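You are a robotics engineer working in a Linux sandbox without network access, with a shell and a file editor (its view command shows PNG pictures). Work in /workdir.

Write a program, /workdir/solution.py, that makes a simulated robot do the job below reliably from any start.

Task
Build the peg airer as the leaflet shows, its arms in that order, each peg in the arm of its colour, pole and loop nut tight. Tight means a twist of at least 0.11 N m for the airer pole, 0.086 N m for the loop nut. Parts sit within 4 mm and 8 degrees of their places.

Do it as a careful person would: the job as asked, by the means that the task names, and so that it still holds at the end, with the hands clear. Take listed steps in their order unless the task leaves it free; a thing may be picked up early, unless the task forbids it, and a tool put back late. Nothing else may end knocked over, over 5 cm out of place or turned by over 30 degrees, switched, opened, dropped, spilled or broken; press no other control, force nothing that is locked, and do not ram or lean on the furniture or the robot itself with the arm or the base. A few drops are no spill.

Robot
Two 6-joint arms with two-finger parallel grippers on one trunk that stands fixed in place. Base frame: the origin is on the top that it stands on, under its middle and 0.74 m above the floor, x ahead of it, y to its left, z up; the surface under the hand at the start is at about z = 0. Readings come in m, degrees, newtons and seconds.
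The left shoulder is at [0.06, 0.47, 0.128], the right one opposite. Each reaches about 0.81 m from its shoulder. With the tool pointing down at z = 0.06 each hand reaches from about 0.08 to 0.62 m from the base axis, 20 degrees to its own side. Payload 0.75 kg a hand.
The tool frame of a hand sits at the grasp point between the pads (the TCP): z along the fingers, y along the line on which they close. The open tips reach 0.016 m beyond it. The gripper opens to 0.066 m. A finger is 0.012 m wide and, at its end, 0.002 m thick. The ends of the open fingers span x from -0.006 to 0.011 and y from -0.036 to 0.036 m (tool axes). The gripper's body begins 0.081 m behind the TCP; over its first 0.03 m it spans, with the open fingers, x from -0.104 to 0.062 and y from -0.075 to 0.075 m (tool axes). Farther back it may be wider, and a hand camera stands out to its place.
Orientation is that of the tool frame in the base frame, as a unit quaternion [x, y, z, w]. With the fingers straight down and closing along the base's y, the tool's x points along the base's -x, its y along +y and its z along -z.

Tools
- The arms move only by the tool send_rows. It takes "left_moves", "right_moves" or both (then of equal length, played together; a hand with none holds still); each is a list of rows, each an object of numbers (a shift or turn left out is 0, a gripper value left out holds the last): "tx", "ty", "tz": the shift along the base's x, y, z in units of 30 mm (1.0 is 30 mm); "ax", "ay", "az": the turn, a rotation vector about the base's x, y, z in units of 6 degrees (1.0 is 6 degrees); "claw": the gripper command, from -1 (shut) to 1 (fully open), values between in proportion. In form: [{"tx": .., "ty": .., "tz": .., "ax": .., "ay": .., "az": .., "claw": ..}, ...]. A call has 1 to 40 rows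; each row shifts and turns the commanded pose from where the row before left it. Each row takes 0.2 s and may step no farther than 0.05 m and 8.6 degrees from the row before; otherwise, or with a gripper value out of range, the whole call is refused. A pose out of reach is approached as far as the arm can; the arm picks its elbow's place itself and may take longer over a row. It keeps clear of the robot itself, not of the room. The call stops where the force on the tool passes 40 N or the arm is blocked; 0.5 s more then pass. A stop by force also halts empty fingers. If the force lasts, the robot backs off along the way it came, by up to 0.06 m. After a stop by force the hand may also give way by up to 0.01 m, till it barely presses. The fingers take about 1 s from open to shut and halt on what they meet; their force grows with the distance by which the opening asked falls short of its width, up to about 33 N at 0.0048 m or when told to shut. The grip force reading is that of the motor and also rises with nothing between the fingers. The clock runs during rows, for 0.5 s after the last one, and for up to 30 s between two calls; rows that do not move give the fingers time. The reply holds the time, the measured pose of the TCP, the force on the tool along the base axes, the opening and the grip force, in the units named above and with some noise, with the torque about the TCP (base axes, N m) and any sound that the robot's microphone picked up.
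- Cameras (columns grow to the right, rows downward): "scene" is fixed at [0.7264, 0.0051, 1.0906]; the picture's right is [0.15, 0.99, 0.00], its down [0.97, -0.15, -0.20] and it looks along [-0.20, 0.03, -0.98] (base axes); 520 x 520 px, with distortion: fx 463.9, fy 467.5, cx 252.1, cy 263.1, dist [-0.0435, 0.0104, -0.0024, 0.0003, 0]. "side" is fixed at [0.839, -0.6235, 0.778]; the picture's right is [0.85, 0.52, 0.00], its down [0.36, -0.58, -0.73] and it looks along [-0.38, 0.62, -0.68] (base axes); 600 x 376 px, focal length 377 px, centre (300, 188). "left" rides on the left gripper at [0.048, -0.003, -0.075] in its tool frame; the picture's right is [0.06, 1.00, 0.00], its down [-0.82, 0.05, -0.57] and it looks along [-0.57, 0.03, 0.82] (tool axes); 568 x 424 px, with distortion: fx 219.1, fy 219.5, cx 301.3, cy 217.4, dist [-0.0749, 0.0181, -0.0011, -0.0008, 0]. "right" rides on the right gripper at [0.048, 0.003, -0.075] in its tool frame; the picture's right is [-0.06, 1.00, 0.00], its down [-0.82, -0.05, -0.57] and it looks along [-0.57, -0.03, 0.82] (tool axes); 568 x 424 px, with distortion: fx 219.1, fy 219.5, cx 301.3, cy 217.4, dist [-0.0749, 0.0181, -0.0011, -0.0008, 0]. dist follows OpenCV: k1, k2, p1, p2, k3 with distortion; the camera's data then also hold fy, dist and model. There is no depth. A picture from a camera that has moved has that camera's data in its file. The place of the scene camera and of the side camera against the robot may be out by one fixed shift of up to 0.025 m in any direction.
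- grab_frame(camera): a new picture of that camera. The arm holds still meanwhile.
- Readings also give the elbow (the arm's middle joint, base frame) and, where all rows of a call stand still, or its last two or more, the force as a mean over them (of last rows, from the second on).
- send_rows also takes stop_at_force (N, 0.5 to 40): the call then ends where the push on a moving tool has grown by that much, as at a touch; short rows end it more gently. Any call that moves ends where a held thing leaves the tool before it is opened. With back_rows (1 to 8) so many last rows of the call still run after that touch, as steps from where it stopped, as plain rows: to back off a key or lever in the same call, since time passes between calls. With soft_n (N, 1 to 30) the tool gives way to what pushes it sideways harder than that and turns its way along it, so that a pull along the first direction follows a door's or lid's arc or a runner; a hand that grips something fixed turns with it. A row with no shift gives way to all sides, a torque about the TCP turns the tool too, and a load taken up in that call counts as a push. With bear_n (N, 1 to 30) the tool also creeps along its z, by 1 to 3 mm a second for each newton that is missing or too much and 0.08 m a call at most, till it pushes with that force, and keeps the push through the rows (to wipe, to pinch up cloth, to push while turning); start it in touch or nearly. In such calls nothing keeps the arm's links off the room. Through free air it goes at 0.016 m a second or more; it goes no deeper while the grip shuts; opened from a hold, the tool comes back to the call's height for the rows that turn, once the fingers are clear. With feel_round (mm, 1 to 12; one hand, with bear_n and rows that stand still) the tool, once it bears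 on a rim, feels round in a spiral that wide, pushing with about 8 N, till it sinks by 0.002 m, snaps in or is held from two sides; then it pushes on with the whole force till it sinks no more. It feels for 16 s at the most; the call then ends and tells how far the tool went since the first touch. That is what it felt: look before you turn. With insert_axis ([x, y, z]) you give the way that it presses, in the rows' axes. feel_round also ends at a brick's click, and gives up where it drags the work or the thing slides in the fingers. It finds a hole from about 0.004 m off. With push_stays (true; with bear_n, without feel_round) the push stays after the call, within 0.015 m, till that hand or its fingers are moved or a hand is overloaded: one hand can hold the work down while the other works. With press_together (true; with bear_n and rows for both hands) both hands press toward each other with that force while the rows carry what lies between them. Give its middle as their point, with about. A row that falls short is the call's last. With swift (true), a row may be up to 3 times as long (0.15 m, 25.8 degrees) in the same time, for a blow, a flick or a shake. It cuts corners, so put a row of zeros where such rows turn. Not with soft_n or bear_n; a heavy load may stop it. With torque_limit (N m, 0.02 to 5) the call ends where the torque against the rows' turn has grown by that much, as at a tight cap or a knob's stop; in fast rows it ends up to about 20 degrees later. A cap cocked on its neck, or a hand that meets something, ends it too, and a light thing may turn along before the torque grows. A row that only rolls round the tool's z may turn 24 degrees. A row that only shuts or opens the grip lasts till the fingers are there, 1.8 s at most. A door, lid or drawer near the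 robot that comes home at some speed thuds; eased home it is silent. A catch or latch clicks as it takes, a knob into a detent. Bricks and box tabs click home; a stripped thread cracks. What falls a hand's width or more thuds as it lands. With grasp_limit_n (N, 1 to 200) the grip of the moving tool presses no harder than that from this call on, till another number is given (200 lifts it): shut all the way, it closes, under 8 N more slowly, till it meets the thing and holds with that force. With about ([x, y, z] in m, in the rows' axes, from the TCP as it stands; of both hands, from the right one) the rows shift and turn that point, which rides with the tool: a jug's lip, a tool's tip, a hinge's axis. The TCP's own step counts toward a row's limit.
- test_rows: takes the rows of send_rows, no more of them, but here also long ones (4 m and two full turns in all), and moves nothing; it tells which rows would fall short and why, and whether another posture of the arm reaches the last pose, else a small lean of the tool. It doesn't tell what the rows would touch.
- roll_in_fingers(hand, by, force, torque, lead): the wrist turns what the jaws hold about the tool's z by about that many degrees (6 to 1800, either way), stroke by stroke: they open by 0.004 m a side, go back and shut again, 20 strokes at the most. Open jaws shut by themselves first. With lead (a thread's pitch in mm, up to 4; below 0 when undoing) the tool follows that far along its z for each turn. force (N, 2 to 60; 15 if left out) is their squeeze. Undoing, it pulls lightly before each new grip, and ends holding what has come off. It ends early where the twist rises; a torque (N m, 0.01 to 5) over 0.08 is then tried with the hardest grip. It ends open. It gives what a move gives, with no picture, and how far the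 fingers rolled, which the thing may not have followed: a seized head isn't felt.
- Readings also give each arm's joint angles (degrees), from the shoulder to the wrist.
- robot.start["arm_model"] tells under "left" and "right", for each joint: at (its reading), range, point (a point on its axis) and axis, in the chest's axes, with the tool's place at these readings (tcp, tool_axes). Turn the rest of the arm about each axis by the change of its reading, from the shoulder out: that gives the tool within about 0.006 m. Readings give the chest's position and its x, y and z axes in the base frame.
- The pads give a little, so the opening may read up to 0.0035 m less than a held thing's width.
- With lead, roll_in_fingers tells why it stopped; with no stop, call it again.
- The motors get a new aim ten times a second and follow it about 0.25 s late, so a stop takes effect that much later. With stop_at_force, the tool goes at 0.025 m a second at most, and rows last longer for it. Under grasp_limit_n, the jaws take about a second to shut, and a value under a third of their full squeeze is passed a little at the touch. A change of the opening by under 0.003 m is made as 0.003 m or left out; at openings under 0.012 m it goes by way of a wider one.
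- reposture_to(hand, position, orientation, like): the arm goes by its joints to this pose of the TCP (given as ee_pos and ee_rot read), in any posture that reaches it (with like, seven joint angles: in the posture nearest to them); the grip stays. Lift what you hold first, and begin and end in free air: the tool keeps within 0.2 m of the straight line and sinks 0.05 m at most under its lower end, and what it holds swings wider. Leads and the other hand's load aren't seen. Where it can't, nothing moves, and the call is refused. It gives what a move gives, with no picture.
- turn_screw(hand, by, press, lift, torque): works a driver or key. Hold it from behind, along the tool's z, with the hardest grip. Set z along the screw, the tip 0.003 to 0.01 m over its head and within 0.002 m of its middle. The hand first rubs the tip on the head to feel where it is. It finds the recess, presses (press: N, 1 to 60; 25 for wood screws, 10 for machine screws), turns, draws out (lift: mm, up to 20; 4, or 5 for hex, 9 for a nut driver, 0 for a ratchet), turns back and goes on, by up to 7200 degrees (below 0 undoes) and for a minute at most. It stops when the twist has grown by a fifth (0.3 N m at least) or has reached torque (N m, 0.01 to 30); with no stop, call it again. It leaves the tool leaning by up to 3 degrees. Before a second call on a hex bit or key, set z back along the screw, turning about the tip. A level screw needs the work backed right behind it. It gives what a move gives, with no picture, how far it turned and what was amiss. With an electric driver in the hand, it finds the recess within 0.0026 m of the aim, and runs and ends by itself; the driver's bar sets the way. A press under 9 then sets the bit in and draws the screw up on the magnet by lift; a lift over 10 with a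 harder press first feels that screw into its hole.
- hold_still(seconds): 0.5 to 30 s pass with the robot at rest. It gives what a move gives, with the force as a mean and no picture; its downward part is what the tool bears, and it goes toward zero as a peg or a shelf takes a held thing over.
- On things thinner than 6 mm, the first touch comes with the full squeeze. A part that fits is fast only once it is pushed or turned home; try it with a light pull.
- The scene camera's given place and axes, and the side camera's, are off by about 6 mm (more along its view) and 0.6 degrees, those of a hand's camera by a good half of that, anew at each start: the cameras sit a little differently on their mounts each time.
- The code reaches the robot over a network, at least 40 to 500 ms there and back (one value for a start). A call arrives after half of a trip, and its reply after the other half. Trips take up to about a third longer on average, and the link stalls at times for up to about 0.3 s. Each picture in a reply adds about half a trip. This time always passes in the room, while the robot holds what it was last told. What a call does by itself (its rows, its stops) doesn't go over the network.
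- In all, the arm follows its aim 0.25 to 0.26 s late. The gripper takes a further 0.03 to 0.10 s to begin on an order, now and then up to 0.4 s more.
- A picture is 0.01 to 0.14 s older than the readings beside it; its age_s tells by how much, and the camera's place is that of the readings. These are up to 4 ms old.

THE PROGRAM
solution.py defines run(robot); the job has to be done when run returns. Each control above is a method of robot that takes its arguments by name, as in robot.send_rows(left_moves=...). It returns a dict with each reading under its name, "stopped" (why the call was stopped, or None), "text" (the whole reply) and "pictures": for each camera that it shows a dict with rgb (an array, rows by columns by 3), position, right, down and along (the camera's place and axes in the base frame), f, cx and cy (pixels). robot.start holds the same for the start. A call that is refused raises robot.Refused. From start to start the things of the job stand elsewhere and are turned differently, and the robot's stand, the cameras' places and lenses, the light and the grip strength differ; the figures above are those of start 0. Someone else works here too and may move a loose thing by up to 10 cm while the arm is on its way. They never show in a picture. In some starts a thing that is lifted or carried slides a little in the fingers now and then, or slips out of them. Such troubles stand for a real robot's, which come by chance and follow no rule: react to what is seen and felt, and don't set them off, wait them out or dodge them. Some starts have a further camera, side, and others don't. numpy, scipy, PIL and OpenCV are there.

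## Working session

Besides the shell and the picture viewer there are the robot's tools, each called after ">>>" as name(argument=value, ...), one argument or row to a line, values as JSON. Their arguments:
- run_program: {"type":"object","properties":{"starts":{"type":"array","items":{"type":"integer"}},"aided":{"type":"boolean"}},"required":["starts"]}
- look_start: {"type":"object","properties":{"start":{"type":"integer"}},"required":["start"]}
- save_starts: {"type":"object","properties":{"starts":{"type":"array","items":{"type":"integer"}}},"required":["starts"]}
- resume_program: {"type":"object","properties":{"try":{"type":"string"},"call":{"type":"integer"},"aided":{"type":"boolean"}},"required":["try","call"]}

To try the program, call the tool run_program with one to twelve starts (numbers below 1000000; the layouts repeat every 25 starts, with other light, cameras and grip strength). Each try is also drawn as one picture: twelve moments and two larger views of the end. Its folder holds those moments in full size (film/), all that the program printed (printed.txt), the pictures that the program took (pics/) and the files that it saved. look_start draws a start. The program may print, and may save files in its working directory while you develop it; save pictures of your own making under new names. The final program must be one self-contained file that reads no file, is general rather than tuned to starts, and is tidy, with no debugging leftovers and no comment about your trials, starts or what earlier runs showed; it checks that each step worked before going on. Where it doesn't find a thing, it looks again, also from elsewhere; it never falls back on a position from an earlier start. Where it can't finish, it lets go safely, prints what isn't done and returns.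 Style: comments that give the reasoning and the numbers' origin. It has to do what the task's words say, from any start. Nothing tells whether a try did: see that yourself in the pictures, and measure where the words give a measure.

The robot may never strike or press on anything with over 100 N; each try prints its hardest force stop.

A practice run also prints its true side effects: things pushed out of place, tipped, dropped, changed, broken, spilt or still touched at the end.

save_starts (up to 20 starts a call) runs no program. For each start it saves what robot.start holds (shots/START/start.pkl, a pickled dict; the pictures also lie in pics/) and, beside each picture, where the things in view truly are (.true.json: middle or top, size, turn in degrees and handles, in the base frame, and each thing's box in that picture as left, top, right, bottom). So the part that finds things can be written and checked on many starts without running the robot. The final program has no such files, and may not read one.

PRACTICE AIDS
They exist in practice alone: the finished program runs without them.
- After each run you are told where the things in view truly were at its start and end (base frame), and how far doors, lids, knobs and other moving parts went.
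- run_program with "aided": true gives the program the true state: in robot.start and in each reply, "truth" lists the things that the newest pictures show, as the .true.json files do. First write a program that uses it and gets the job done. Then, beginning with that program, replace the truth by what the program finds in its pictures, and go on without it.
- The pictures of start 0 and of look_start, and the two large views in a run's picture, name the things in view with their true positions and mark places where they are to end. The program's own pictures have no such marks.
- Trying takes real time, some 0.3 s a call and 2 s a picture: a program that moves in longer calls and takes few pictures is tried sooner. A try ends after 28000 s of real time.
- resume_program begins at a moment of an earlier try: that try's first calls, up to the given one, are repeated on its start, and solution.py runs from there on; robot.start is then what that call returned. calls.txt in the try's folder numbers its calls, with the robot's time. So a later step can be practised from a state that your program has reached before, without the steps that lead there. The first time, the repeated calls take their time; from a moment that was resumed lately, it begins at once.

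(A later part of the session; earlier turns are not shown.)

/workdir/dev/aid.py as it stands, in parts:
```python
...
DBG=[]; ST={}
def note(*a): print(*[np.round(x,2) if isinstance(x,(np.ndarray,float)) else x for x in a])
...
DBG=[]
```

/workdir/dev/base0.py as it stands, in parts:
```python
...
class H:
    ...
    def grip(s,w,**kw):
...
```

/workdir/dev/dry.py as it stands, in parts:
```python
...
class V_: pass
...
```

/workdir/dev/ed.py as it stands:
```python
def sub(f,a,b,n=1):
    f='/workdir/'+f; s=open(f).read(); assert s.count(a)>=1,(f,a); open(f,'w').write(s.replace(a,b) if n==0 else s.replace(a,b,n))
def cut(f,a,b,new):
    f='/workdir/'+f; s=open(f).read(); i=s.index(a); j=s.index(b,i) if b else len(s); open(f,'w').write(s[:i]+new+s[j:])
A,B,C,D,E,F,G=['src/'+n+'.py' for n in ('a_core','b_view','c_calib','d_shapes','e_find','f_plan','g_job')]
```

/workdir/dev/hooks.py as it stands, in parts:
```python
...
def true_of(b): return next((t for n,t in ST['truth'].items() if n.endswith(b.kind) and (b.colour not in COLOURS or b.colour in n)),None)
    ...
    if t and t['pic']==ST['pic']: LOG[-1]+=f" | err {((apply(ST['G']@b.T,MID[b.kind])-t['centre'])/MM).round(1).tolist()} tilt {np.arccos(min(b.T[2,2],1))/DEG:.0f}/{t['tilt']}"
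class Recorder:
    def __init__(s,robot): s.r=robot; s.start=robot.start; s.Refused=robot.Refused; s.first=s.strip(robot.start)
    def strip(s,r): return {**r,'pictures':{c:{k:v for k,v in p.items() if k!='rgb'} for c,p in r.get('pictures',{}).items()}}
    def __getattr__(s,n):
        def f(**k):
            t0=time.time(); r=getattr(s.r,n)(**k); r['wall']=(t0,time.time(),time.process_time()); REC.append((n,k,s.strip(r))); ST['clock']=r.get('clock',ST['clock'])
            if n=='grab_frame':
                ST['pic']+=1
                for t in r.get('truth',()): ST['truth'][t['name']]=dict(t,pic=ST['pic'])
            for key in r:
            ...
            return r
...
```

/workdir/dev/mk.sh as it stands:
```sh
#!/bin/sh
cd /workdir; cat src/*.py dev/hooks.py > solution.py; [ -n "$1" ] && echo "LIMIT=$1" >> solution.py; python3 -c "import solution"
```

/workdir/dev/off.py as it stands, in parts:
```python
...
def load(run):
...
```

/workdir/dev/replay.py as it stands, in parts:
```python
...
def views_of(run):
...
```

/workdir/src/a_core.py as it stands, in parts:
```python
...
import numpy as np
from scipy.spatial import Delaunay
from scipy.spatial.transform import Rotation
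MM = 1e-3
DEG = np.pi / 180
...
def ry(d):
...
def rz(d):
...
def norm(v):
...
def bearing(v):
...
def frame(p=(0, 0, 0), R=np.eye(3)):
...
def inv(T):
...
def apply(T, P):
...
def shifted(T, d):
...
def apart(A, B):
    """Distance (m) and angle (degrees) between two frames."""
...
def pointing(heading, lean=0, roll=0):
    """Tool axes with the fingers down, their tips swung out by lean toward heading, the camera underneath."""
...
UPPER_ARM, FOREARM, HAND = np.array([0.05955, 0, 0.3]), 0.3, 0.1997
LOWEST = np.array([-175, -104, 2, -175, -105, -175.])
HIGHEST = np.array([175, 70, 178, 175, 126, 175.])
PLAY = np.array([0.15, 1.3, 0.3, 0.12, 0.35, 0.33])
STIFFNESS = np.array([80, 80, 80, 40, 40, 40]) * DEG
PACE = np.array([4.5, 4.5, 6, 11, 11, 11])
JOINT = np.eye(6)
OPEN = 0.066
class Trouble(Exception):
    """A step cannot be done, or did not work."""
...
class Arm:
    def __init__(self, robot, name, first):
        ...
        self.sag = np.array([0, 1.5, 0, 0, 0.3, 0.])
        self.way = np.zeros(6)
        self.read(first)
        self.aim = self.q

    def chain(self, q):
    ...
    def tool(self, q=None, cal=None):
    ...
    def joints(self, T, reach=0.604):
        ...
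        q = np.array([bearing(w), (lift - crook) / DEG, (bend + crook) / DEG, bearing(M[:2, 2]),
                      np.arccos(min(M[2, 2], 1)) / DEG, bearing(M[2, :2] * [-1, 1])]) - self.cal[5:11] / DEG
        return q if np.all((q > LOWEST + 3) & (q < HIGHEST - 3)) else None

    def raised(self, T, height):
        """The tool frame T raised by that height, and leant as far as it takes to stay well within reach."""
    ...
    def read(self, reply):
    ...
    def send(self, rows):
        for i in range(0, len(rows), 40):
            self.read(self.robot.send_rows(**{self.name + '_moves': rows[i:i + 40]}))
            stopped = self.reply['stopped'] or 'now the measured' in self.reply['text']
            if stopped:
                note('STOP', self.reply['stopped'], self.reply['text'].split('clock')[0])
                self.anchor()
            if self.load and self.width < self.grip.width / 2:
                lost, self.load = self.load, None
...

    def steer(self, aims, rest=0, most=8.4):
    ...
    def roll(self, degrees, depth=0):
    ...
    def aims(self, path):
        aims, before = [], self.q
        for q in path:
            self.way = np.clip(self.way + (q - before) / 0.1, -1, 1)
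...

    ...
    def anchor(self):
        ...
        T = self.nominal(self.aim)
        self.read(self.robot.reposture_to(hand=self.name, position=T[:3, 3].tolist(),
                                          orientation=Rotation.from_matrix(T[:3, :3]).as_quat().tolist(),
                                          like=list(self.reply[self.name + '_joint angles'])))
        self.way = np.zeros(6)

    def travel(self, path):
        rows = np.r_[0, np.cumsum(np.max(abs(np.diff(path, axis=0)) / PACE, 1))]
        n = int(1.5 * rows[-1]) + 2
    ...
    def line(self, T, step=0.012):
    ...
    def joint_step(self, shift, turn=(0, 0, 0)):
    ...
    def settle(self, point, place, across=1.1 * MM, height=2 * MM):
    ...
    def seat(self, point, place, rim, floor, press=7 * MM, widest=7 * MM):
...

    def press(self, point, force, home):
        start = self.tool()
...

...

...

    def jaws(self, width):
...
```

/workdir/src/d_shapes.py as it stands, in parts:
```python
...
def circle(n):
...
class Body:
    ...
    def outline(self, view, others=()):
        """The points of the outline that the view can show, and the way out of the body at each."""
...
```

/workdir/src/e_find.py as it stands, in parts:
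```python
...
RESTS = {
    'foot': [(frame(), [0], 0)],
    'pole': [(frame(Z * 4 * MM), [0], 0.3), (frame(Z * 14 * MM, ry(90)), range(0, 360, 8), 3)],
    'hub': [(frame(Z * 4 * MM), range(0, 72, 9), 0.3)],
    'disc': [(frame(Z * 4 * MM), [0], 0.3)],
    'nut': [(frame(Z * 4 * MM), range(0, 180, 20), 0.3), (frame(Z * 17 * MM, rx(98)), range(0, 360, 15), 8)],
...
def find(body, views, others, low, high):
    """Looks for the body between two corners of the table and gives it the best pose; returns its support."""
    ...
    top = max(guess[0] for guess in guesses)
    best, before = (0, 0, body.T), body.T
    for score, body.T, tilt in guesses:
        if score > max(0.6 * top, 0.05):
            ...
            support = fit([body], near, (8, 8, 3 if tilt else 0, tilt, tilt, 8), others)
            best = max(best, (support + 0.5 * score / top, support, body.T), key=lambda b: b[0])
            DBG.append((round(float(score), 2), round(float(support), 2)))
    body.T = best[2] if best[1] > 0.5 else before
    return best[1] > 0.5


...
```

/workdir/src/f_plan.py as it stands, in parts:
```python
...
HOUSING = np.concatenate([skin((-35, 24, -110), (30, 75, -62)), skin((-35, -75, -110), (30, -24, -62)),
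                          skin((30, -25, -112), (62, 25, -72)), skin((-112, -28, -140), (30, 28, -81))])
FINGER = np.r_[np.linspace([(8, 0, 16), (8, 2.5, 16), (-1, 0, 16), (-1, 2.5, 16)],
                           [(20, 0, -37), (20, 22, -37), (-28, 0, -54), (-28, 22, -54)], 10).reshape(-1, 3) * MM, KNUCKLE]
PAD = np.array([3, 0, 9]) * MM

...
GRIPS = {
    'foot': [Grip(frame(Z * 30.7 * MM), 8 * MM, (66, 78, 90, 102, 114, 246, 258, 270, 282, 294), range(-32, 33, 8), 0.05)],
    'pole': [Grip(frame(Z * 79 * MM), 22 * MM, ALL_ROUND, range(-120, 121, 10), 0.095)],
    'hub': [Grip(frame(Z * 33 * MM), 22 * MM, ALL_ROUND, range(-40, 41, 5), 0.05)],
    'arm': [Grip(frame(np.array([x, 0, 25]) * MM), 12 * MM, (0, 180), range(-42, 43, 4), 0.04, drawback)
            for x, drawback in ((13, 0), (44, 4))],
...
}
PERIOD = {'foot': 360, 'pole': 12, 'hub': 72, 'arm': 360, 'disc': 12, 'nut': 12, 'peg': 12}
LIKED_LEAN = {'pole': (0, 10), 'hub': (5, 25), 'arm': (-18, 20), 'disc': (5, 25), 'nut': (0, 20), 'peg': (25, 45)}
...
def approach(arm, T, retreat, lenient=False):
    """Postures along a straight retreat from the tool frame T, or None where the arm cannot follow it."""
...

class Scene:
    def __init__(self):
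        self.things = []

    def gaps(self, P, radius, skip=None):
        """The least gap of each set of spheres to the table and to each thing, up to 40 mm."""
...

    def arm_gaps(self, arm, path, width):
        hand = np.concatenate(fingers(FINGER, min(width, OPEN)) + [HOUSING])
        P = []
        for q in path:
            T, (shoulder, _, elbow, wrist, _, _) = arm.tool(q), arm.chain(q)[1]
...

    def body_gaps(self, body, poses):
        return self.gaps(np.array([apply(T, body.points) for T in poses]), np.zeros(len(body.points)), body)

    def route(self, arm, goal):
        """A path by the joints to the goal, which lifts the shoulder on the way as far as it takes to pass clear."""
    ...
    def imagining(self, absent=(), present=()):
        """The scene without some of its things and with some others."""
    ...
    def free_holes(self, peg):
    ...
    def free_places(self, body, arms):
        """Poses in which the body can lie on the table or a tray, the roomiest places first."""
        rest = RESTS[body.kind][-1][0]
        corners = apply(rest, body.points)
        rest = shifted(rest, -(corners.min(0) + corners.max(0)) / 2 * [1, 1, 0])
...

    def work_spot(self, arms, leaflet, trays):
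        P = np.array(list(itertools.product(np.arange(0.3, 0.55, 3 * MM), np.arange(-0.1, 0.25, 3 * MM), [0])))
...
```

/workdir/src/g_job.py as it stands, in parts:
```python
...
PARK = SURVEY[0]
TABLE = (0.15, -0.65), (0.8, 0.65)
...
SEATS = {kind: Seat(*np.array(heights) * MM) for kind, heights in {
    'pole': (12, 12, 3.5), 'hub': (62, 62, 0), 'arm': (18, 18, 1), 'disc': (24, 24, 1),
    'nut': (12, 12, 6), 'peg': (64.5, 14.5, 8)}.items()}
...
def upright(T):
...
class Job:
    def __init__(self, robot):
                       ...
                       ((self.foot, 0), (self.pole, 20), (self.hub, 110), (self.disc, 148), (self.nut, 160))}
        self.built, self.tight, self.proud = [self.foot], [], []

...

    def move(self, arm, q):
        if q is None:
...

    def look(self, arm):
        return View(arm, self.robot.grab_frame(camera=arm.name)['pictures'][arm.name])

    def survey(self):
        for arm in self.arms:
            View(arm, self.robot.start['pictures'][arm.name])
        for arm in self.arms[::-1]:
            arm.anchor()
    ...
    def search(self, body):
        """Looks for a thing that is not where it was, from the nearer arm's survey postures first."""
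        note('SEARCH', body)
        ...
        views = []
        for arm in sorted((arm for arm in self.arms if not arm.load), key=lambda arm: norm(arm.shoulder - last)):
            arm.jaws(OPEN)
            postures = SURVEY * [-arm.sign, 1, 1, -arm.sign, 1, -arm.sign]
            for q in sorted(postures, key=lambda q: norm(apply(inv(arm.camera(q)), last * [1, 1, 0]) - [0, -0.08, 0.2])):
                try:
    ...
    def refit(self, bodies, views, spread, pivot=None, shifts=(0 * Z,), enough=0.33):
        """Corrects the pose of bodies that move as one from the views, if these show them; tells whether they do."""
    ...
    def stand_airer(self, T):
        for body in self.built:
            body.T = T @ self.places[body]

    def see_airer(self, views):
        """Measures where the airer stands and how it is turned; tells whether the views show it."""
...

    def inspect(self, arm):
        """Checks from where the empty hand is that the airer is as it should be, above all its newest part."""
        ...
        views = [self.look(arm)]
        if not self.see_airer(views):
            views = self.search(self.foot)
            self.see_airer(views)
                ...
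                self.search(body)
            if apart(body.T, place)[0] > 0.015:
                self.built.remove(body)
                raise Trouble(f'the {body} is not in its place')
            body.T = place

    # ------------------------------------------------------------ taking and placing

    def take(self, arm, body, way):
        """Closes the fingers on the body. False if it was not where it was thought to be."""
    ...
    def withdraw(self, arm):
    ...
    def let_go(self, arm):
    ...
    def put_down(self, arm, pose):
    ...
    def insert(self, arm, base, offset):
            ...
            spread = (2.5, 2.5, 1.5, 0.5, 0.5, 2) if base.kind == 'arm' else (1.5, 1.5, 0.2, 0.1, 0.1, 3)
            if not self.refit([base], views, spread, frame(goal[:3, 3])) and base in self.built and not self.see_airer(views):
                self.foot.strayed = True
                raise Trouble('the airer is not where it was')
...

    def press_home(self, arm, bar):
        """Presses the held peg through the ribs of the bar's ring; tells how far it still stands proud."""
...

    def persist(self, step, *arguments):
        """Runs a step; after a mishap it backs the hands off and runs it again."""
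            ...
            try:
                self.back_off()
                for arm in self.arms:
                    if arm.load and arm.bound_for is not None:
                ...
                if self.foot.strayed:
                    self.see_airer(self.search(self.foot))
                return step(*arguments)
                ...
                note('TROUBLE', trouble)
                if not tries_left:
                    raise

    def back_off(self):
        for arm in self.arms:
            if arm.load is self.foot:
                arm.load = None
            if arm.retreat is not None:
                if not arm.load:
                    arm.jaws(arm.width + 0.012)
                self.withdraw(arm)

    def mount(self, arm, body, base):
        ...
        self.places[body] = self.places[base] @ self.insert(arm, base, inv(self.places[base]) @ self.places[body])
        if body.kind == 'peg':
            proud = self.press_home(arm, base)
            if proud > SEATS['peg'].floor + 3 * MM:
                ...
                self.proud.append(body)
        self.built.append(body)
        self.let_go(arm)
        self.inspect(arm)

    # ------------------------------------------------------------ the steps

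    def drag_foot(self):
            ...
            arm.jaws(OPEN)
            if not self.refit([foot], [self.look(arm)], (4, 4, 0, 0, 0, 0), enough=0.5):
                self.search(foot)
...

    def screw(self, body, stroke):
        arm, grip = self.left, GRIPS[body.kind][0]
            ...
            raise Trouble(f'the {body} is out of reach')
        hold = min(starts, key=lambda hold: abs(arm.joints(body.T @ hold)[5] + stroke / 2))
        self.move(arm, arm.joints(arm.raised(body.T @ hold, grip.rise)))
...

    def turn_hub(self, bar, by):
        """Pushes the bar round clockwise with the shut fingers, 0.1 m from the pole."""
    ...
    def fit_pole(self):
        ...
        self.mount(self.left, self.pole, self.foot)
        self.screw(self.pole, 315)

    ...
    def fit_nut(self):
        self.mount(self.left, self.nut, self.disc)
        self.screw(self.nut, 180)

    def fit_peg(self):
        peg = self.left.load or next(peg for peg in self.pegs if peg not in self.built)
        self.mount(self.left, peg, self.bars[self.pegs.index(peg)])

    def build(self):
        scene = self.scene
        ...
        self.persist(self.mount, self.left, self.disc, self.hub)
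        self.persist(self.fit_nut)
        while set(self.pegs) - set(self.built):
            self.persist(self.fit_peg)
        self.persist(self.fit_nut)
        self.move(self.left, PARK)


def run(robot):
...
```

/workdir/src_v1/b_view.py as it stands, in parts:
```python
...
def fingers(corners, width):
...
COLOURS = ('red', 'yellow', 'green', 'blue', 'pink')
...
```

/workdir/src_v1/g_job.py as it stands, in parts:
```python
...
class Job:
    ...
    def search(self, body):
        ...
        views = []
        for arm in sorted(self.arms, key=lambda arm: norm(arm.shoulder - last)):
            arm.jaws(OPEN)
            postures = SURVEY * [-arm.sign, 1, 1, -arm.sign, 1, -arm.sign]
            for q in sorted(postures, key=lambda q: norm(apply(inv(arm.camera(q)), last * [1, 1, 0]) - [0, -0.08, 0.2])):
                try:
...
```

```bash
cd /workdir && cat dev/dry.py dev/setup.py dev/off.py; cat > /tmp/k.py <<'E'
exec(open('/workdir/dev/replay.py').read())
for run,a in (('033_start133',118),('033_start145',93)):
    V=views_of(run); print([np.round(v.arm.cal[5:11]/DEG,1) for v in (V[1],V[13])])
    for n in (4,8,12):
        b=Body('foot','slate'); DBG.clear(); ok=find(b,V[a:a+n],[],*TABLE); print(run,n,ok,DBG,None if b.T is None else b.T[:3,3])
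f=pickle.load(open('runs/033_start145/rec.pkl','rb'))[0]; print([j['range'] for j in f['arm_model']['left']['joints']] if 'joints' in f['arm_model']['left'] else f['arm_model']['left'])
E
python3 /tmp/k.py; python3 dev/pics.py 033_start133 - 0.66 4 118 119 120 121 122 123 124 125
```

```text
exec(open('/workdir/dev/off.py').read())
import traceback
spy=lambda *a:None
def steer(self,aims,rest=0,most=0): self.aim=aims[-1]; self.q=self.aim.copy(); self.reply['left_moment']=[0,0,.3]
PLAY=PLAY*0
Arm.steer=steer
def jaws(self,w):
    self.width=min(w,OPEN)
    if w==0:
        d,w=min((norm((t.T@g.pose)[:3,3]-apply(self.tool(),PAD)),g.width) for t in J.scene.things for g in GRIPS.get(t.kind,()))
        if d<.01: self.width=w
    return self.width
Arm.jaws=jaws
def seat(self,point,place,rim,floor,*a,**k):
    self.line(shifted(self.tool(),np.r_[place[:2],floor]-apply(self.tool(),point))); return floor
Arm.seat=seat
fit=lambda *a,**k:1
ST['n']=0; Arm.press=lambda s,p,f,h:s.line(shifted(s.tool(),(h-apply(s.tool(),p)[2])*Z))
class V_: pass
def look(self,arm): v=V_(); v.q=arm.q; return v
Job.look=look; Job.inspect=lambda s,a:(a.jaws(OPEN),s.stand_airer(s.foot.T)); Job.search=lambda s,b:0
def job(run):
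    global J,note
    out=[]; note=lambda *a:out.append(' '.join(str(np.round(x,2)) if isinstance(x,(np.ndarray,float)) else str(x) for x in a)) if a[0].strip() not in ('settle','refit','grip','stroke','mount','drag','height','proud') else 0
    class R: start=pickle.load(open(f'runs/{run}/log.pkl','rb'))[0]
    J=Job(R); t0=time.time()
    for a,c in zip(J.arms,pickle.load(open(f'cache/{run}.pkl','rb'))[0]): a.cal=c; a.sag=np.zeros(6); a.q=a.aim=PARK.copy()
    def survey():
        W=pickle.load(open(f'cache/{run}.world','rb')); J.leaflet=Body(*W[0]); J.places.update({p:frame(R=rz(72*k))@frame([o,0,h]) for P,o,h in ((J.bars,POCKET,.116),(J.pegs,POCKET+RING,.0835)) for k,p in enumerate(P)})
        J.scene.things=[J.leaflet,J.foot,J.disc,J.hub,J.pole,J.nut,*J.trays,*J.bars,*J.pegs]
        for b in J.scene.things: b.T=[w[2] for w in W if w[:2]==(b.kind,b.colour)][0]
    J.survey=survey
    try: J.build(); res='OK'
    except Exception as e: res='FAIL '+(str(e) if isinstance(e,Trouble) else traceback.format_exc()[-260:])
    open(f'cache/{run}.dry','w').write('\n'.join(out))
    short=[o for o in dict.fromkeys(out) if o.startswith(('TROUBLE','  via'))]
    return f'{run[9:]} t{time.time()-t0:.0f} {res} via {sum("via" in o for o in out)} {short}'
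runs=[r for r in survey_runs() if len(sys.argv)<2 or r[9:] in sys.argv[1:]]
print('\n'.join(pmap(job,runs)))
exec(open('/workdir/dev/dry.py').read().split('def job(')[0])
def setup(n):
    global J
    run=[r for r in survey_runs() if r[9:]==str(n)][0]
    class R: start=pickle.load(open(f'runs/{run}/log.pkl','rb'))[0]
    J=Job(R)
    for a,c in zip(J.arms,pickle.load(open(f'cache/{run}.pkl','rb'))[0]): a.cal=c; a.sag=np.zeros(6); a.q=a.aim=PARK.copy()
    W=pickle.load(open(f'cache/{run}.world','rb')); J.leaflet=Body(*W[0]); J.places.update({p:frame(R=rz(72*k))@frame([o,0,h]) for P,o,h in ((J.bars,POCKET,.116),(J.pegs,POCKET+RING,.0835)) for k,p in enumerate(P)})
    S=J.scene; S.things=[J.leaflet,J.foot,J.disc,J.hub,J.pole,J.nut,*J.trays,*J.bars,*J.pegs]
    for b in S.things: b.T=[w[2] for w in W if w[:2]==(b.kind,b.colour)][0]
    S.table = Delaunay(np.concatenate([apply(t.T, t.points) for t in S.things] + [[a.shoulder for a in J.arms]])[:, :2])
    S.canopy, S.rack = Body('canopy', None, frame(S.work_spot(J.arms, J.leaflet, J.trays))), J.trays[0]
    return J,S
import os; os.environ['OMP_NUM_THREADS']=os.environ['OPENBLAS_NUM_THREADS']='1'
import sys,glob,time,json,itertools; sys.path.insert(0,'/workdir/dev'); os.chdir('/workdir')
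for _f in sorted(glob.glob('src/*.py'))+['dev/aid.py']: exec(compile(open(_f).read(),_f,'exec'))
from mont import mont
import tr
SC=np.r_[[MM]*3,[DEG]*8,[MM]*3,[DEG]*3]
def survey_runs(): return sorted([d[5:-8] for d in glob.glob('runs/02[7-9]_*/log.pkl')],key=lambda d:int(d.split('start')[1]))
def load(run):
    S,L=pickle.load(open(f'runs/{run}/log.pkl','rb')); A={n:Arm(None,n,S) for n in ('left','right')}; V=[]; T={t['name']:t for t in S['truth']}
    rd=lambda f:cv2.imread(f)[:,:,::-1]
    for n in A: View(A[n],dict(S['pictures'][n],rgb=rd(f'runs/{run}/pics/000_{n}.png')))
    F=[f for f in sorted(glob.glob(f'runs/{run}/pics/*.png')) if '000_' not in f.split('/')[-1]]
    for f,(n,r,g) in zip(F,L):
        A[n].read(r); v=View(A[n],dict(g['pictures'][n],rgb=rd(f))); v.truth={t['name']:t for t in g['truth']}; T.update(v.truth); V.append(v)
    return list(A.values()),V,T
def cached(run,redo=False):
    A,V,T=load(run); f=f'cache/{run}.pkl'
    if redo or not os.path.exists(f):
        P=calibrate(A,V); pickle.dump(([a.cal for a in A],P),open(f,'wb'))
    C,P=pickle.load(open(f,'rb'))
    for a,c in zip(A,C): a.cal=c
    for v in V: v.place()
    return A,V,T,P
def pmap(f,X):
    import multiprocessing as mp; cv2.setNumThreads(0)
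    with mp.get_context('fork').Pool(2) as p: return p.map(f,X,1)
def bodies_from(T):
    B={}
    for n,t in T.items():
        F=frame(t['centre'][:2]+[t['foot_top_z'][0]],rz(t['yaw'])); k=n.split()[-1]; c=n.split()[0]
        if t['tilt']>5 or k=='leaflet': continue
        if k=='tray': k=n[6:]; c='grey'; F=F@frame(R=rz(-90*(k=='parts tray')))
        if k=='arm': F=F@frame([-.068,0,0])
        if k=='hub': F=F@frame(R=rz(-18))
        B[n]=Body(k,{'foot':'slate','disc':'slate','hub':'white','nut':'white','pole':'white'}.get(k,c),F)
    return B
def rigid(P,Q):
    "2D rigid transform taking P to Q"
    p,q=P[:,:2].mean(0),Q[:,:2].mean(0); a=np.angle(np.sum(((Q[:,:2]-q)@[1,1j])*np.conj((P[:,:2]-p)@[1,1j]))); R=rz(a/DEG)
    return frame(np.r_[q,0]-R@np.r_[p,0],R)
def overlay(v,B,others=(),k=2,box=None):
    im=cv2.resize(v.rgb[:,:,::-1],None,fx=k,fy=k,interpolation=cv2.INTER_CUBIC)
    for b in B:
        for p in v.project(b.outline(v,others)[0]): cv2.circle(im,tuple(np.round(((p+.5)*k-.5)*16).astype(int).tolist()),14,(0,0,0),-1,cv2.LINE_AA,4)
    if box is not None: im=cv2.getRectSubPix(im,(box[1],box[1]),tuple(((v.project(box[0])+.5)*k).tolist()))
    return im
matches 8785 3628 487 4.8
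[array([-0.7, -0.3,  0.6,  1.4,  0.2, -1.7]), array([ 0.7, -0.1,  0. , -3. , -0.3,  3.4])]
033_start133 4 False [(0.51, 0.41)] None
033_start133 8 False [(0.53, 0.39)] None
033_start133 12 False [(0.53, 0.42)] None
matches 7115 2632 285 7.68
[array([ 1. , -0. ,  0.1, -2.4, -2. ,  4.5]), array([ 0.7, -0.2, -0.1, -1.6,  1. ,  7.8])]
033_start145 4 False [(0.47, 0.41)] None
033_start145 8 False [(0.48, 0.34)] None
033_start145 12 False [(0.48, 0.39)] None
{'at': [-47.47, 2.91, 0.01, 80.9, -0.08, 98.24, -47.46], 'range': [[-175.0, 175.0], [-104.0, 70.0], [0.0, 0.0], [2.0, 178.0], [-175.0, 175.0], [-105.0, 126.0], [-175.0, 175.0]], 'point': [[0.06, 0.47, -0.048], [0.06, 0.47, 0.0], [0.06, 0.47, 0.0], [0.1105, 0.525, 0.2966], [0.2449, 0.6716, 0.3182], [0.3121, 0.7449, 0.329], [0.3094, 0.7422, 0.2243]], 'axis': [[0.0, 0.0, -1.0], [-0.737, 0.6759, 0.0], [0.0, 0.0, 0.0], [-0.737, 0.6759, 0.0], [-0.672, -0.7327, -0.1078], [-0.7371, 0.6758, 0.0013], [0.0251, 0.0254, 0.9994]], 'slides': [False, False, False, False, False, False, False], 'tcp': [0.3071, 0.7398, 0.1294], 'tool_axes': [[-0.9997, -0.0009, 0.0244], [-0.0016, 0.9997, -0.0254], [-0.0243, -0.0254, -0.9994]]}
```

View /workdir/v/a.png

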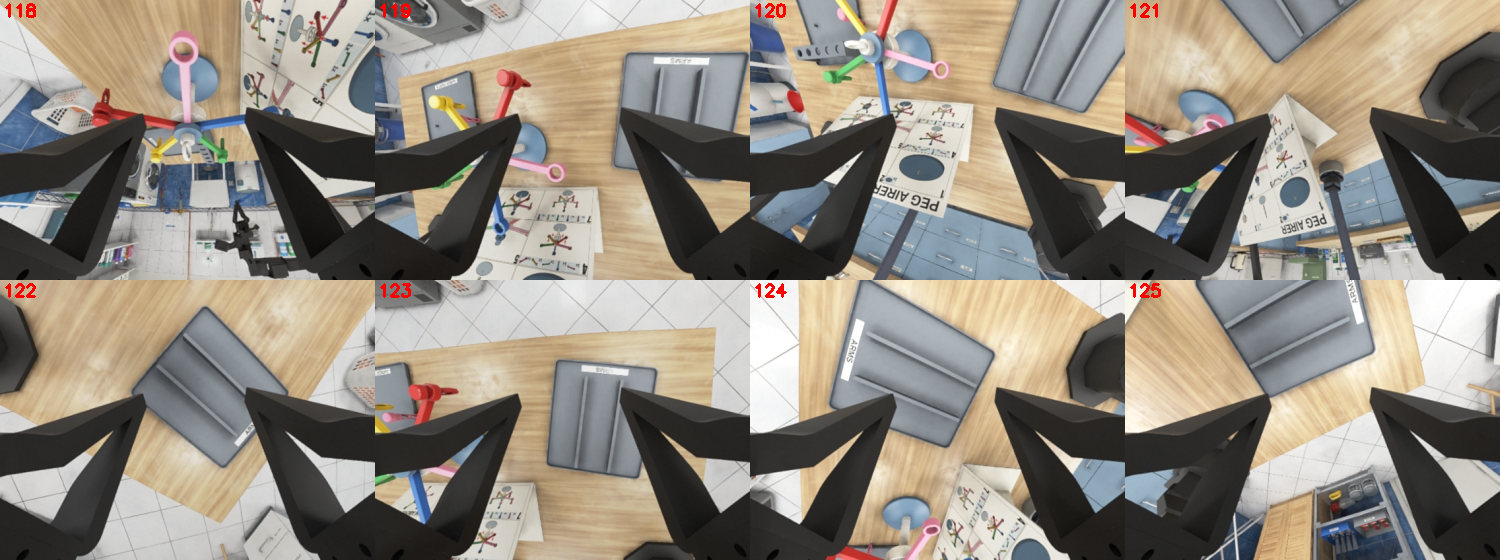

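```bash
cd /workdir && cp -r src src_v2 && cat > /tmp/e.py <<'E'
exec(open('dev/ed.py').read())
sub(A,"STIFFNESS = np.array([80, 80, 80, 40, 40, 40]) * DEG","STIFFNESS = np.array([3.5, 3.8, 4.5, 1.6, 2.8, 1.6])")
sub(A,"""bearing(M[2, :2] * [-1, 1])]) - self.cal[5:11] / DEG
        return q if np.all((q > LOWEST + 3) & (q < HIGHEST - 3)) else None""","""bearing(M[2, :2] * [-1, 1])])
        both = np.array([q, q - self.cal[5:11] / DEG])
        return both[1] if np.all((both > LOWEST + 3) & (both < HIGHEST - 3)) else None""")
cut(A,"    def press(self, point, force, home):","    def jaws(",'''    def pressing(self, point, forces):
        """Bears down on what the point touches with one force after the other; yields the point's height after each."""
        aim, start = self.aim, apply(self.tool(), point)
        per_metre = JOINT[1] / norm(start[:2] - self.shoulder[:2]) / DEG
        for force in forces:
            _, pivots, axes = self.chain(self.q)
            here = apply(self.tool(), point)
            aim = aim + self.joint_step(0.5 * (start - here) * [1, 1, 0])
            loaded = aim + per_metre * (start - here)[2] - np.cross(axes, here - pivots)[:, 2] * force / STIFFNESS
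            self.steer([loaded + self.joint_step(offset) for offset in circle(6) * 1.5 * MM] + [loaded])
            note('    bear', self.name, force, (apply(self.tool(), point) - start) / MM, self.reply[self.name + '_ft_force'])
            yield apply(self.tool(), point)[2]

''')
sub(E,"""    best, before = (0, 0, body.T), body.T
""","""    best = 0, body.T
""")
sub(E,"""            best = max(best, (support + 0.5 * score / top, support, body.T), key=lambda b: b[0])
""","""            if support > (0.3 if score > 0.4 else 0.5):
                best = max(best, (support + 0.5 * score / top, body.T), key=lambda b: b[0])
""")
sub(E,"""    body.T = best[2] if best[1] > 0.5 else before
    return best[1] > 0.5""","""    body.T = best[1]
    return best[0] > 0""")

sub(F,"""class Scene:
""","""def spheres(arm, path, width):
    \"\"\"The centres of spheres that cover the arm in each posture of the path, and their radii.\"\"\"
    hand = np.concatenate(fingers(FINGER, min(width, OPEN)) + [HOUSING])
    P = []
    for q in path:
        T, (shoulder, _, elbow, wrist, _, _) = arm.tool(q), arm.chain(q)[1]
        bends = [shoulder, shoulder + rz(q[0]) @ ry(q[1]) @ (UPPER_ARM * Z), elbow, wrist, apply(T, -0.14 * Z)]
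        links = np.linspace(bends[:-1], bends[1:], 8).reshape(-1, 3)
        P.append(np.r_[apply(T, hand), links])
    return np.array(P), np.repeat([0, 5 * MM, 40 * MM], [2 * len(FINGER), len(HOUSING), len(links)])


class Limb:
    \"\"\"An arm as an obstacle for the other one, with 20 mm to spare.\"\"\"

    def __init__(self, arm, path):
        P, radius = spheres(arm, path, OPEN)
        self.T, self.points, self.radius = frame(), P.reshape(-1, 3), np.tile(radius, len(P)) + 0.02
        self.tree = KDTree(self.points)

    def distance(self, P):
        distance, nearest = self.tree.query(P)
        return distance - self.radius[nearest]


class Scene:
""")
cut(F,"    def arm_gaps(self, arm, path, width):","    def body_gaps(","""    def arm_gaps(self, arm, path, width):
        return self.gaps(*spheres(arm, path, width), arm.load)

""")
sub(A,"import Delaunay","import Delaunay, KDTree")
sub(F,"PAD = np.array([3, 0, 9]) * MM","PAD, TIP = np.array([[3, 0, 9], [8, 0, 16]]) * MM")
sub(F,"    def work_spot(","""    def presses(self, arms, pegs):
        \"\"\"The cost and the tool frames for each arm's fingertips on its peg's head, both at the same time.\"\"\"
        total, chosen, limbs = 0, [], []
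        for arm, peg in zip(arms, pegs):
            ways = np.array(list(itertools.product(range(0, 360, 15), range(15, 76, 10))))
            tools = [frame(apply(peg.T, HEAD), pointing(*way)) @ frame(-TIP) for way in ways]
            with self.imagining([peg], limbs):
                costs = self.costs(arm, [shifted(T, -0.012 * Z) for T in tools], [0.052 * Z] * len(ways), 8 * MM)
            costs += ((ways[:, 1] - 25) / 30) ** 2
            if costs.min() == np.inf:
                return np.inf, None
            total += costs.min()
            chosen.append(tools[costs.argmin()])
            limbs.append(Limb(arm, approach(arm, chosen[-1], 0.04 * Z, True)))
        return total, chosen

    def work_spot(""")
sub(F,"PERIOD = {","HEAD = 76 * MM * Z\nPERIOD = {")

sub(G,"self.built, self.tight, self.proud = [self.foot], [], []","self.built, self.loose = [self.foot], {self.pole, self.nut, *self.pegs}\n        self.turned = collections.Counter()")
sub(G,"""sorted((arm for arm in self.arms if not arm.load), key=lambda arm: norm(arm.shoulder - last)):
            arm.jaws(OPEN)
""","""sorted(self.arms, key=lambda arm: norm(arm.shoulder - last)):
            if not arm.load:
                arm.jaws(OPEN)
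""")
sub(G,"""            body.T = T @ self.places[body]

""","""            body.T = shifted(T @ self.places[body], Z * (SEATS[body.kind].floor if body in self.loose else 0))

    def in_sight(self, bodies, views):
        return sum(len(body.outline(view, self.scene.things)[0]) for body in bodies for view in views) > 25

""")
cut(G,"        if not self.see_airer(views):\n            views = self.search(self.foot)","            if apart(body.T, place)[0]","""        if not self.see_airer(views) and self.in_sight([self.foot], views):
            views = self.search(self.foot)
            self.see_airer(views)
        for body in [body for body in self.built[:-1] if body.colour in COLOURS] + self.built[-1:]:
            place = body.T
            if self.in_sight([body], views) and not self.refit([body], views, (1.5, 1.5, 3, 2, 2, 4), enough=0.25):
                self.search(body)
""")
sub(G,"""            if not self.refit([base], views, spread, frame(goal[:3, 3])) and base in self.built and not self.see_airer(views):
""","""            if (not self.refit([base], views, spread, frame(goal[:3, 3])) and base in self.built
                    and self.in_sight([base], views) and not self.see_airer(views)):
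""")
cut(G,"    def press_home(","    def persist(","")
cut(G,"        if body.kind == 'peg':\n            proud","        self.built.append(body)","")
cut(G,"        hold = min(starts,","    def turn_hub(","""        hold = min(starts, key=lambda hold: abs(arm.joints(body.T @ hold)[5] + stroke / 2 - 20))
        self.move(arm, arm.joints(arm.raised(body.T @ hold, grip.rise)))
        self.refit([body], self.inspect(arm), (2, 2, 0.5, 0.3, 0.3, 8))
        T = upright(body.T) @ hold
        arm.jaws(grip.width + 0.022)
        arm.retreat = grip.rise * Z
        axis = np.r_[body.T[:2, 3], (self.places[body] @ grip.pose)[2, 3] + MM]
        arm.line(shifted(T, axis - apply(T, PAD * Z)))
        torques = [0]
        tight = lambda: np.mean(torques[-2:]) > 0.26 or min(torques[-6:]) > 0.19
        for _ in range(20):
            arm.settle(PAD * Z, axis, 1.3 * MM, 2.5 * MM)
            if not -3.5 * MM < arm.jaws(0) - grip.width < 2 * MM:
                raise Trouble(f'the fingers missed the {body}')
            turns, centres = [], []
            while arm.aim[5] < stroke / 2 - 5 and not tight():
                step = min(48 if torques[-1] < 0.14 and body in self.loose else 15, stroke / 2 - arm.aim[5])
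                arm.roll(step, 0 if turns else 4 * MM)
                self.turned[body] += step
                turns.append(arm.q[5])
                torques.append(arm.reply[arm.name + '_moment'][2])
                centres.append(apply(arm.tool(), PAD * Z) - axis)
            note('  stroke', arm.width / MM, np.mean(centres, 0) / MM, torques[-len(centres):], self.turned[body])
            arm.jaws(grip.width + 0.022)
            self.places[body] = frame(self.places[body][:3, 3], rz(bearing((inv(self.foot.T) @ arm.tool())[:3, 0])))
            self.stand_airer(self.foot.T)
            if tight():
                break
            if len(turns) > 3:
                swing = np.exp(-1j * DEG * np.array(turns))
                middle = np.linalg.lstsq(np.c_[swing ** 0, swing], np.array(centres) @ [1, 1j, 0], rcond=None)[0][0]
                axis[:2] += np.clip([0.6 * middle.real, 0.6 * middle.imag], -2 * MM, 2 * MM)
            arm.roll(-stroke, -3 * MM)
        if not tight() or self.turned[body] < least:
            raise Trouble(f'the {body} does not screw down')
        self.loose.discard(body)
        self.withdraw(arm)
        self.inspect(arm)

""")
sub(G,"def screw(self, body, stroke):","def screw(self, body, stroke, least):")
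sub(G,"self.screw(self.pole, 315)","self.screw(self.pole, 315, 500)")
sub(G,"self.screw(self.nut, 180)","self.screw(self.nut, 180, 1000)")
sub(G,"""        self.refit([body], self.inspect(arm), (2, 2, 0.5, 0.3, 0.3, 8))
""","""        self.inspect(arm)
        self.refit([body], [self.look(arm)], (2, 2, 0.5, 0.3, 0.3, 8))
""")
sub(G,"""        arm.jaws(OPEN)
        views = [self.look(arm)]
""","""        arm.jaws(OPEN)
        views, here = [self.look(arm)], arm.q
""")
sub(G,"""            body.T = place

""","""            body.T = place
        if max(abs(arm.q - here)) > 3:
            self.move(arm, here)

""")
sub(G,"    def build(self):",'''    def press_pair(self, peg):
        """Presses the peg home while the other hand does the same to one across the airer, lest that tip."""
        scene, arms, k = self.scene, [self.right, self.left], self.pegs.index(peg)
        options = []
        for partner in self.pegs[k - 2], self.pegs[k - 3]:
            for pair in (peg, partner), (partner, peg):
                cost, tools = scene.presses(arms, pair)
                options.append((cost + 2 * (partner not in self.loose), pair, tools))
        cost, pair, tools = min(options, key=lambda option: option[0])
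        note('press', *pair, np.array([o[0] for o in options]), [round(np.arccos(-T[2, 2]) / DEG) for T in tools or ()])
        if cost == np.inf:
            raise Trouble(f'the {peg} cannot be pressed home')
        for arm in arms:
            arm.travel(scene.route(arm, PARK))
        for arm, other, peg, T in zip(arms, arms[::-1], pair, tools):
            with scene.imagining(present=[Limb(other, [other.q])]):
                arm.travel(scene.route(arm, arm.joints(shifted(T, 0.04 * Z))))
            arm.jaws(OPEN)
            views = [self.look(arm)]
            if not self.see_airer(views) or not self.refit([peg], views, (1.5, 1.5, 1, 3, 3, 0), peg.T @ frame(0.055 * Z)):
                self.search(peg)
                self.inspect(arm)
                raise Trouble(f'the {peg} is not where it was')
            head = apply(peg.T, HEAD)
            arm.jaws(8 * MM)
            arm.retreat = 0.04 * Z
            arm.line(shifted(T, head + 7 * MM * Z - apply(T, TIP)))
            arm.settle(TIP, head + 6 * MM * Z)
            arm.seat(TIP, head, 1, head[2] - 3 * MM, 4 * MM, -1)
        homes = np.array([apply(self.place(peg, self.foot), HEAD)[2] for peg in pair])
        proud = [np.array([apply(arm.tool(), TIP)[2] for arm in arms]) - homes]
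        for heights in zip(*[arm.pressing(TIP, range(4, 25, 4)) for arm in arms]):
            proud.append(heights - homes)
            note('  proud', proud[-2] / MM, proud[-1] / MM)
            peek(self, pair)
            if proud[-2].max() < 0.5 * MM:
                break
        for arm in arms:
            arm.steer([arm.aim + (arm.q - arm.aim) * 0.7])
        for arm in arms:
            arm.steer(arm.aims([arm.q - 0.2 * JOINT[1]]))
        for arm in arms:
            self.withdraw(arm)
        peek(self, pair)
        self.loose -= {peg for peg, height in zip(pair, proud[-1]) if height < 0.5 * MM}
        self.stand_airer(self.foot.T)
        with scene.imagining(present=[Limb(self.right, [self.right.q])]):
            self.left.travel(scene.route(self.left, PARK))
        if self.loose & set(pair):
            raise Trouble('a peg does not go home')

    def build(self):''')
sub(G,"""            self.persist(self.fit_peg)
""","""            self.persist(self.fit_peg)
        for peg in self.pegs:
            if peg in self.loose:
                self.persist(self.press_pair, peg)
""")
E
python3 /tmp/e.py
```

```text
(no output)
```

```bash
cd /workdir && cat > /tmp/e.py <<'E'
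exec(open('dev/ed.py').read())
cut(G,"    def move(self, arm, q):","    def look(",'''    def move(self, arm, q, alone=True):
        """Brings the arm to that posture, clear of everything; unless they work together, the other arm parks first."""
        other = self.arms[arm is self.left]
        if q is None:
            raise Trouble(f'the {arm.name} arm does not reach')
        if alone and max(abs(other.q - PARK)[:3]) > 25:
            self.move(other, PARK, False)
        with self.scene.imagining(present=[Limb(other, [other.q])]):
            arm.travel(self.scene.route(arm, q))

''')
sub(G,'''    def look(self, arm):
''','''    def look(self, arm):
        if not arm.load and arm.width < OPEN - 3 * MM:
            arm.jaws(OPEN)
''')
sub(G,"""            if not arm.load:
                arm.jaws(OPEN)
            postures""","""            postures""")
cut(G,"    def inspect(self, arm):","    # ------------------------------------------------------------ taking",'''    def inspect(self, views):
        """Checks that the airer is as it should be, as far as the views show it: above all its newest part."""
        if not self.see_airer(views) and self.in_sight([self.foot], views):
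            self.foot.strayed = True
            raise Trouble('the airer is not where it was')
        for body in [body for body in self.built[:-1] if body.colour in COLOURS] + self.built[-1:]:
            place = body.T
            if self.in_sight([body], views) and not self.refit([body], views, (1.5, 1.5, 3, 2, 2, 4), enough=0.25):
                self.search(body)
            if apart(body.T, place)[0] > 0.015:
                self.built.remove(body)
                raise Trouble(f'the {body} is not in its place')
            body.T = place

    def hover(self, arm, T, body, spread, alone=True):
        """Brings the tool to T, over a part of the airer, and measures that part from there."""
        self.move(arm, arm.joints(T), alone)
        before, views = body.T, [self.look(arm)]
        self.see_airer(views)
        if not self.refit([body], views, spread, body.T @ GRIPS[body.kind][0].pose) or apart(body.T, before)[0] > 0.015:
            self.foot.strayed = True
            raise Trouble(f'the {body} is not where it was')

''')
sub(G,"""        arm.jaws(OPEN)
        tilt =""","""        tilt =""")
sub(G,"""            arm.jaws(OPEN)
            if not self.refit([foot]""","""            if not self.refit([foot]""")
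cut(G,"        self.move(arm, arm.joints(arm.raised(body.T @ hold, grip.rise)))","        T = upright(body.T) @ hold","        self.hover(arm, arm.raised(body.T @ hold, grip.rise - SEATS[body.kind].floor), body, (2, 2, 0.5, 0.3, 0.3, 8))\n")
sub(G,"self.inspect(arm)","self.inspect([self.look(arm)])",0)
sub(G,"self.see_airer(self.search(self.foot))","self.inspect(self.search(self.foot))")
sub(G,"self.screw(self.pole, 315, 500)","self.screw(self.pole, 300, 500)")
cut(G,"        for arm in arms:\n            arm.travel(scene.route(arm, PARK))","            head = apply(peg.T, HEAD)","""        for arm, peg, T in reversed(list(zip(arms, pair, tools))):
            self.hover(arm, shifted(T, 0.04 * Z), peg, (1.5, 1.5, 1, 3, 3, 0), arm is self.left)
""")
cut(G,"        for arm in arms:\n            arm.steer([arm.aim + (arm.q","    def build(","""        for arm in arms:
            arm.steer(arm.aims([arm.q]))
        for arm in arms:
            self.withdraw(arm)
        peek(self, pair)
        self.loose -= {peg for peg, height in zip(pair, proud[-1]) if height < 0.5 * MM}
        self.pressed.update(pair)
        self.stand_airer(self.foot.T)

    def fit_peg(self):
        missing = [peg for peg in self.pegs if peg not in self.built]
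        if missing:
            peg = self.left.load or missing[0]
            self.mount(self.left, peg, self.bars[self.pegs.index(peg)])
        else:
            self.press_pair(min((peg for peg in self.pegs if peg in self.loose), key=self.pressed.__getitem__))

""")
cut(G,"    def fit_peg(self):\n        peg = self.left.load","    def press_pair(","")
cut(G,"        while set(self.pegs) - set(self.built):","        self.persist(self.fit_nut)\n        self.move","""        while any(peg in self.loose and self.pressed[peg] < 3 for peg in self.pegs):
            self.persist(self.fit_peg)
""")
sub(G,"self.turned = collections.Counter()","self.turned, self.pressed, self.mishaps = collections.Counter(), collections.Counter(), 0")
sub(G,"""                if not tries_left:
                    raise""","""                self.mishaps += 1
                if not tries_left or self.mishaps > 25:
                    raise""")
sub(G,"scene, arms, k = self.scene, [self.right, self.left], self.pegs.index(peg)","arms, k = [self.right, self.left], self.pegs.index(peg)")
sub(G,"scene.presses(arms, pair)","self.scene.presses(arms, pair)")
sub(G,"""        self.built.append(body)
        self.let_go(arm)
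""","""        self.built.append(body)
        if body.kind in ('pole', 'nut', 'peg'):
            self.loose.add(body)
        self.let_go(arm)
""")
sub(G,"""                self.built.remove(body)
""","""                self.built.remove(body)
""")
sub(G,"while any(peg in self.loose and self.pressed[peg] < 3 for peg in self.pegs):","while any(peg not in self.built or peg in self.loose and self.pressed[peg] < 3 for peg in self.pegs):")
sub(G,"[self.foot], {self.pole, self.nut, *self.pegs}","[self.foot], set()")
sub('dev/hooks.py',"class Recorder:","""def peek(J,pair):
    if 'truth' in J.robot.start:
        out=[]
        for n,p in zip(('right','left'),pair):
            J.robot.grab_frame(camera=n)
            out+=[(t['centre'][2],t['tilt']) if t and t['pic']==ST['pic'] else None for t in (true_of(p),true_of(J.bars[J.pegs.index(p)]))]
        note('    true',*out,true_of(J.foot)['tilt'])
class Recorder:""")
sub('dev/dry.py',"spy=lambda *a:None","spy=peek=lambda *a:None")
sub('dev/dry.py',"Arm.press=lambda s,p,f,h:s.line(shifted(s.tool(),(h-apply(s.tool(),p)[2])*Z))","Arm.pressing=lambda s,p,f:[0,0]; Job.see_airer=lambda s,v:s.stand_airer(s.foot.T)")
sub('dev/dry.py',"def look(self,arm): v=V_(); v.q=arm.q; return v","def look(self,arm):\n    if not arm.load: arm.jaws(OPEN)\n    v=V_(); v.q=arm.q; return v")
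sub('dev/dry.py',"(a.jaws(OPEN),s.stand_airer(s.foot.T))","s.stand_airer(s.foot.T)")
sub('dev/dry.py',"    J.survey=survey\n","    J.survey=survey; J.turned.update({J.pole:999,J.nut:2000})\n")
sub('dev/dry.py',"('TROUBLE','  via')","('TROUBLE','press')")
E
python3 /tmp/e.py; time python3 dev/dry.py 119 101 103 108 | cut -c1-500
```

```text
101 t68 OK via 3 ['press red peg green peg [3.07 3.56 3.04  inf] [55, 25]', 'press pink peg yellow peg [ inf 1.85  inf 2.33] [25, 25]', 'press blue peg yellow peg [5.2   inf 6.49 6.37] [35, 25]']
103 t42 OK via 2 ['press red peg green peg [2.44 2.61 2.4  5.21] [45, 25]', 'press pink peg yellow peg [ inf 1.85  inf 1.89] [25, 25]', 'press blue peg yellow peg [4.76  inf 5.73 5.43] [25, 25]']
108 t28 OK via 0 ['press red peg green peg [3.05 3.6  3.03  inf] [55, 25]', 'press pink peg yellow peg [ inf 1.85  inf 2.3 ] [25, 25]', 'press blue peg yellow peg [5.17  inf 6.51 6.36] [35, 25]']
119 t37 OK via 2 ['press blue peg red peg [4.14 3.75 4.1   inf] [45, 45]', 'press pink peg yellow peg [ inf 1.85  inf 5.18] [25, 25]', 'press pink peg green peg [ inf 7.8   inf 4.72] [25, 25]']
real	1m45.042s
user	2m51.944s
sys	0m1.517s
```

```bash
cd /workdir && cat > /tmp/e.py <<'E'
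exec(open('dev/ed.py').read())
sub(A,"""            self.read(self.robot.send_rows(**{self.name + '_moves': rows[i:i + 40]}))
            stopped = self.reply['stopped'] or 'now the measured' in self.reply['text']
""","""            try:
                self.read(self.robot.send_rows(**{self.name + '_moves': rows[i:i + 40]}))
                stopped = self.reply['stopped'] or 'now the measured' in self.reply['text']
            except self.robot.Refused:
                stopped = True
""")
cut(A,"        self.read(self.robot.reposture_to(","        self.way = np.zeros(6)\n\n    def travel","""        try:
            self.read(self.robot.reposture_to(hand=self.name, position=T[:3, 3].tolist(),
                                              orientation=Rotation.from_matrix(T[:3, :3]).as_quat().tolist(),
                                              like=list(self.reply[self.name + '_joint angles'])))
        except self.robot.Refused:
            self.aim = self.q
""")
sub(A,"""        aims, before = [], self.q
""","""        if any(q is None for q in path):
            raise Trouble(f'the {self.name} arm does not reach')
        aims, before = [], self.q
""")
sub(F,"""        rest = RESTS[body.kind][-1][0]
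""","""        rests = RESTS[body.kind][body.kind in ('arm', 'peg'):]
        rest = min((pose for pose, _, _ in rests), key=lambda pose: abs(pose[2, 2] - body.T[2, 2]))
""")
cut(G,"        self.move(self.left, PARK)\n",None,'''
    def unload(self, arm):
        """Sets the load down on the first free place that suits the way it is held."""
        scene, body = self.scene, arm.load
        for pose in itertools.chain(scene.free_holes(body) * (body.kind == 'peg'), *scene.free_places(body, [arm])):
            if scene.costs(arm, [shifted(pose, 6 * MM * Z) @ inv(arm.held)], [0.08 * Z], arm.width + 0.01)[0] < np.inf:
                return self.put_down(arm, pose)
        raise Trouble(f'there is no safe place for the {body}')

    def finish(self):
        """Empties the hands, brings them clear and says what is not done."""
        for arm in self.arms:
            try:
                self.back_off([arm])
                if arm.load:
                    self.unload(arm)
                self.move(arm, PARK, False)
            except Trouble as trouble:
                print(f'The {arm.name} hand is not clear: {trouble}.')
        for part in self.pole, self.hub, *self.bars, self.disc, self.nut, *self.pegs:
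            if part not in self.built or part in self.loose:
                print(f'Not done: the {part} is not {"fast" if part in self.built else "fitted"}.')


def run(robot):
    job = Job(robot)
    try:
        job.build()
    except Trouble as trouble:
        print(f'Stopped, because {trouble}.')
    job.finish()
''')
sub(G,"""    def back_off(self):
        for arm in self.arms:
            if arm.load is self.foot:
                arm.load = None
            if arm.retreat is not None:
                if not arm.load:
                    arm.jaws(arm.width + 0.012)
                self.withdraw(arm)
""","""    def back_off(self, arm):
        if arm.load is self.foot:
            arm.load = None
        if arm.retreat is not None:
            if not arm.load:
                arm.jaws(arm.width + 0.012)
            self.withdraw(arm)
""")
sub(G,"""                self.back_off()
""","""                for arm in self.arms:
                    self.back_off(arm)
""")
sub(G,"self.back_off([arm])","self.back_off(arm)")
E
python3 /tmp/e.py; sh dev/mk.sh 2200
```

```text
(no output)
```

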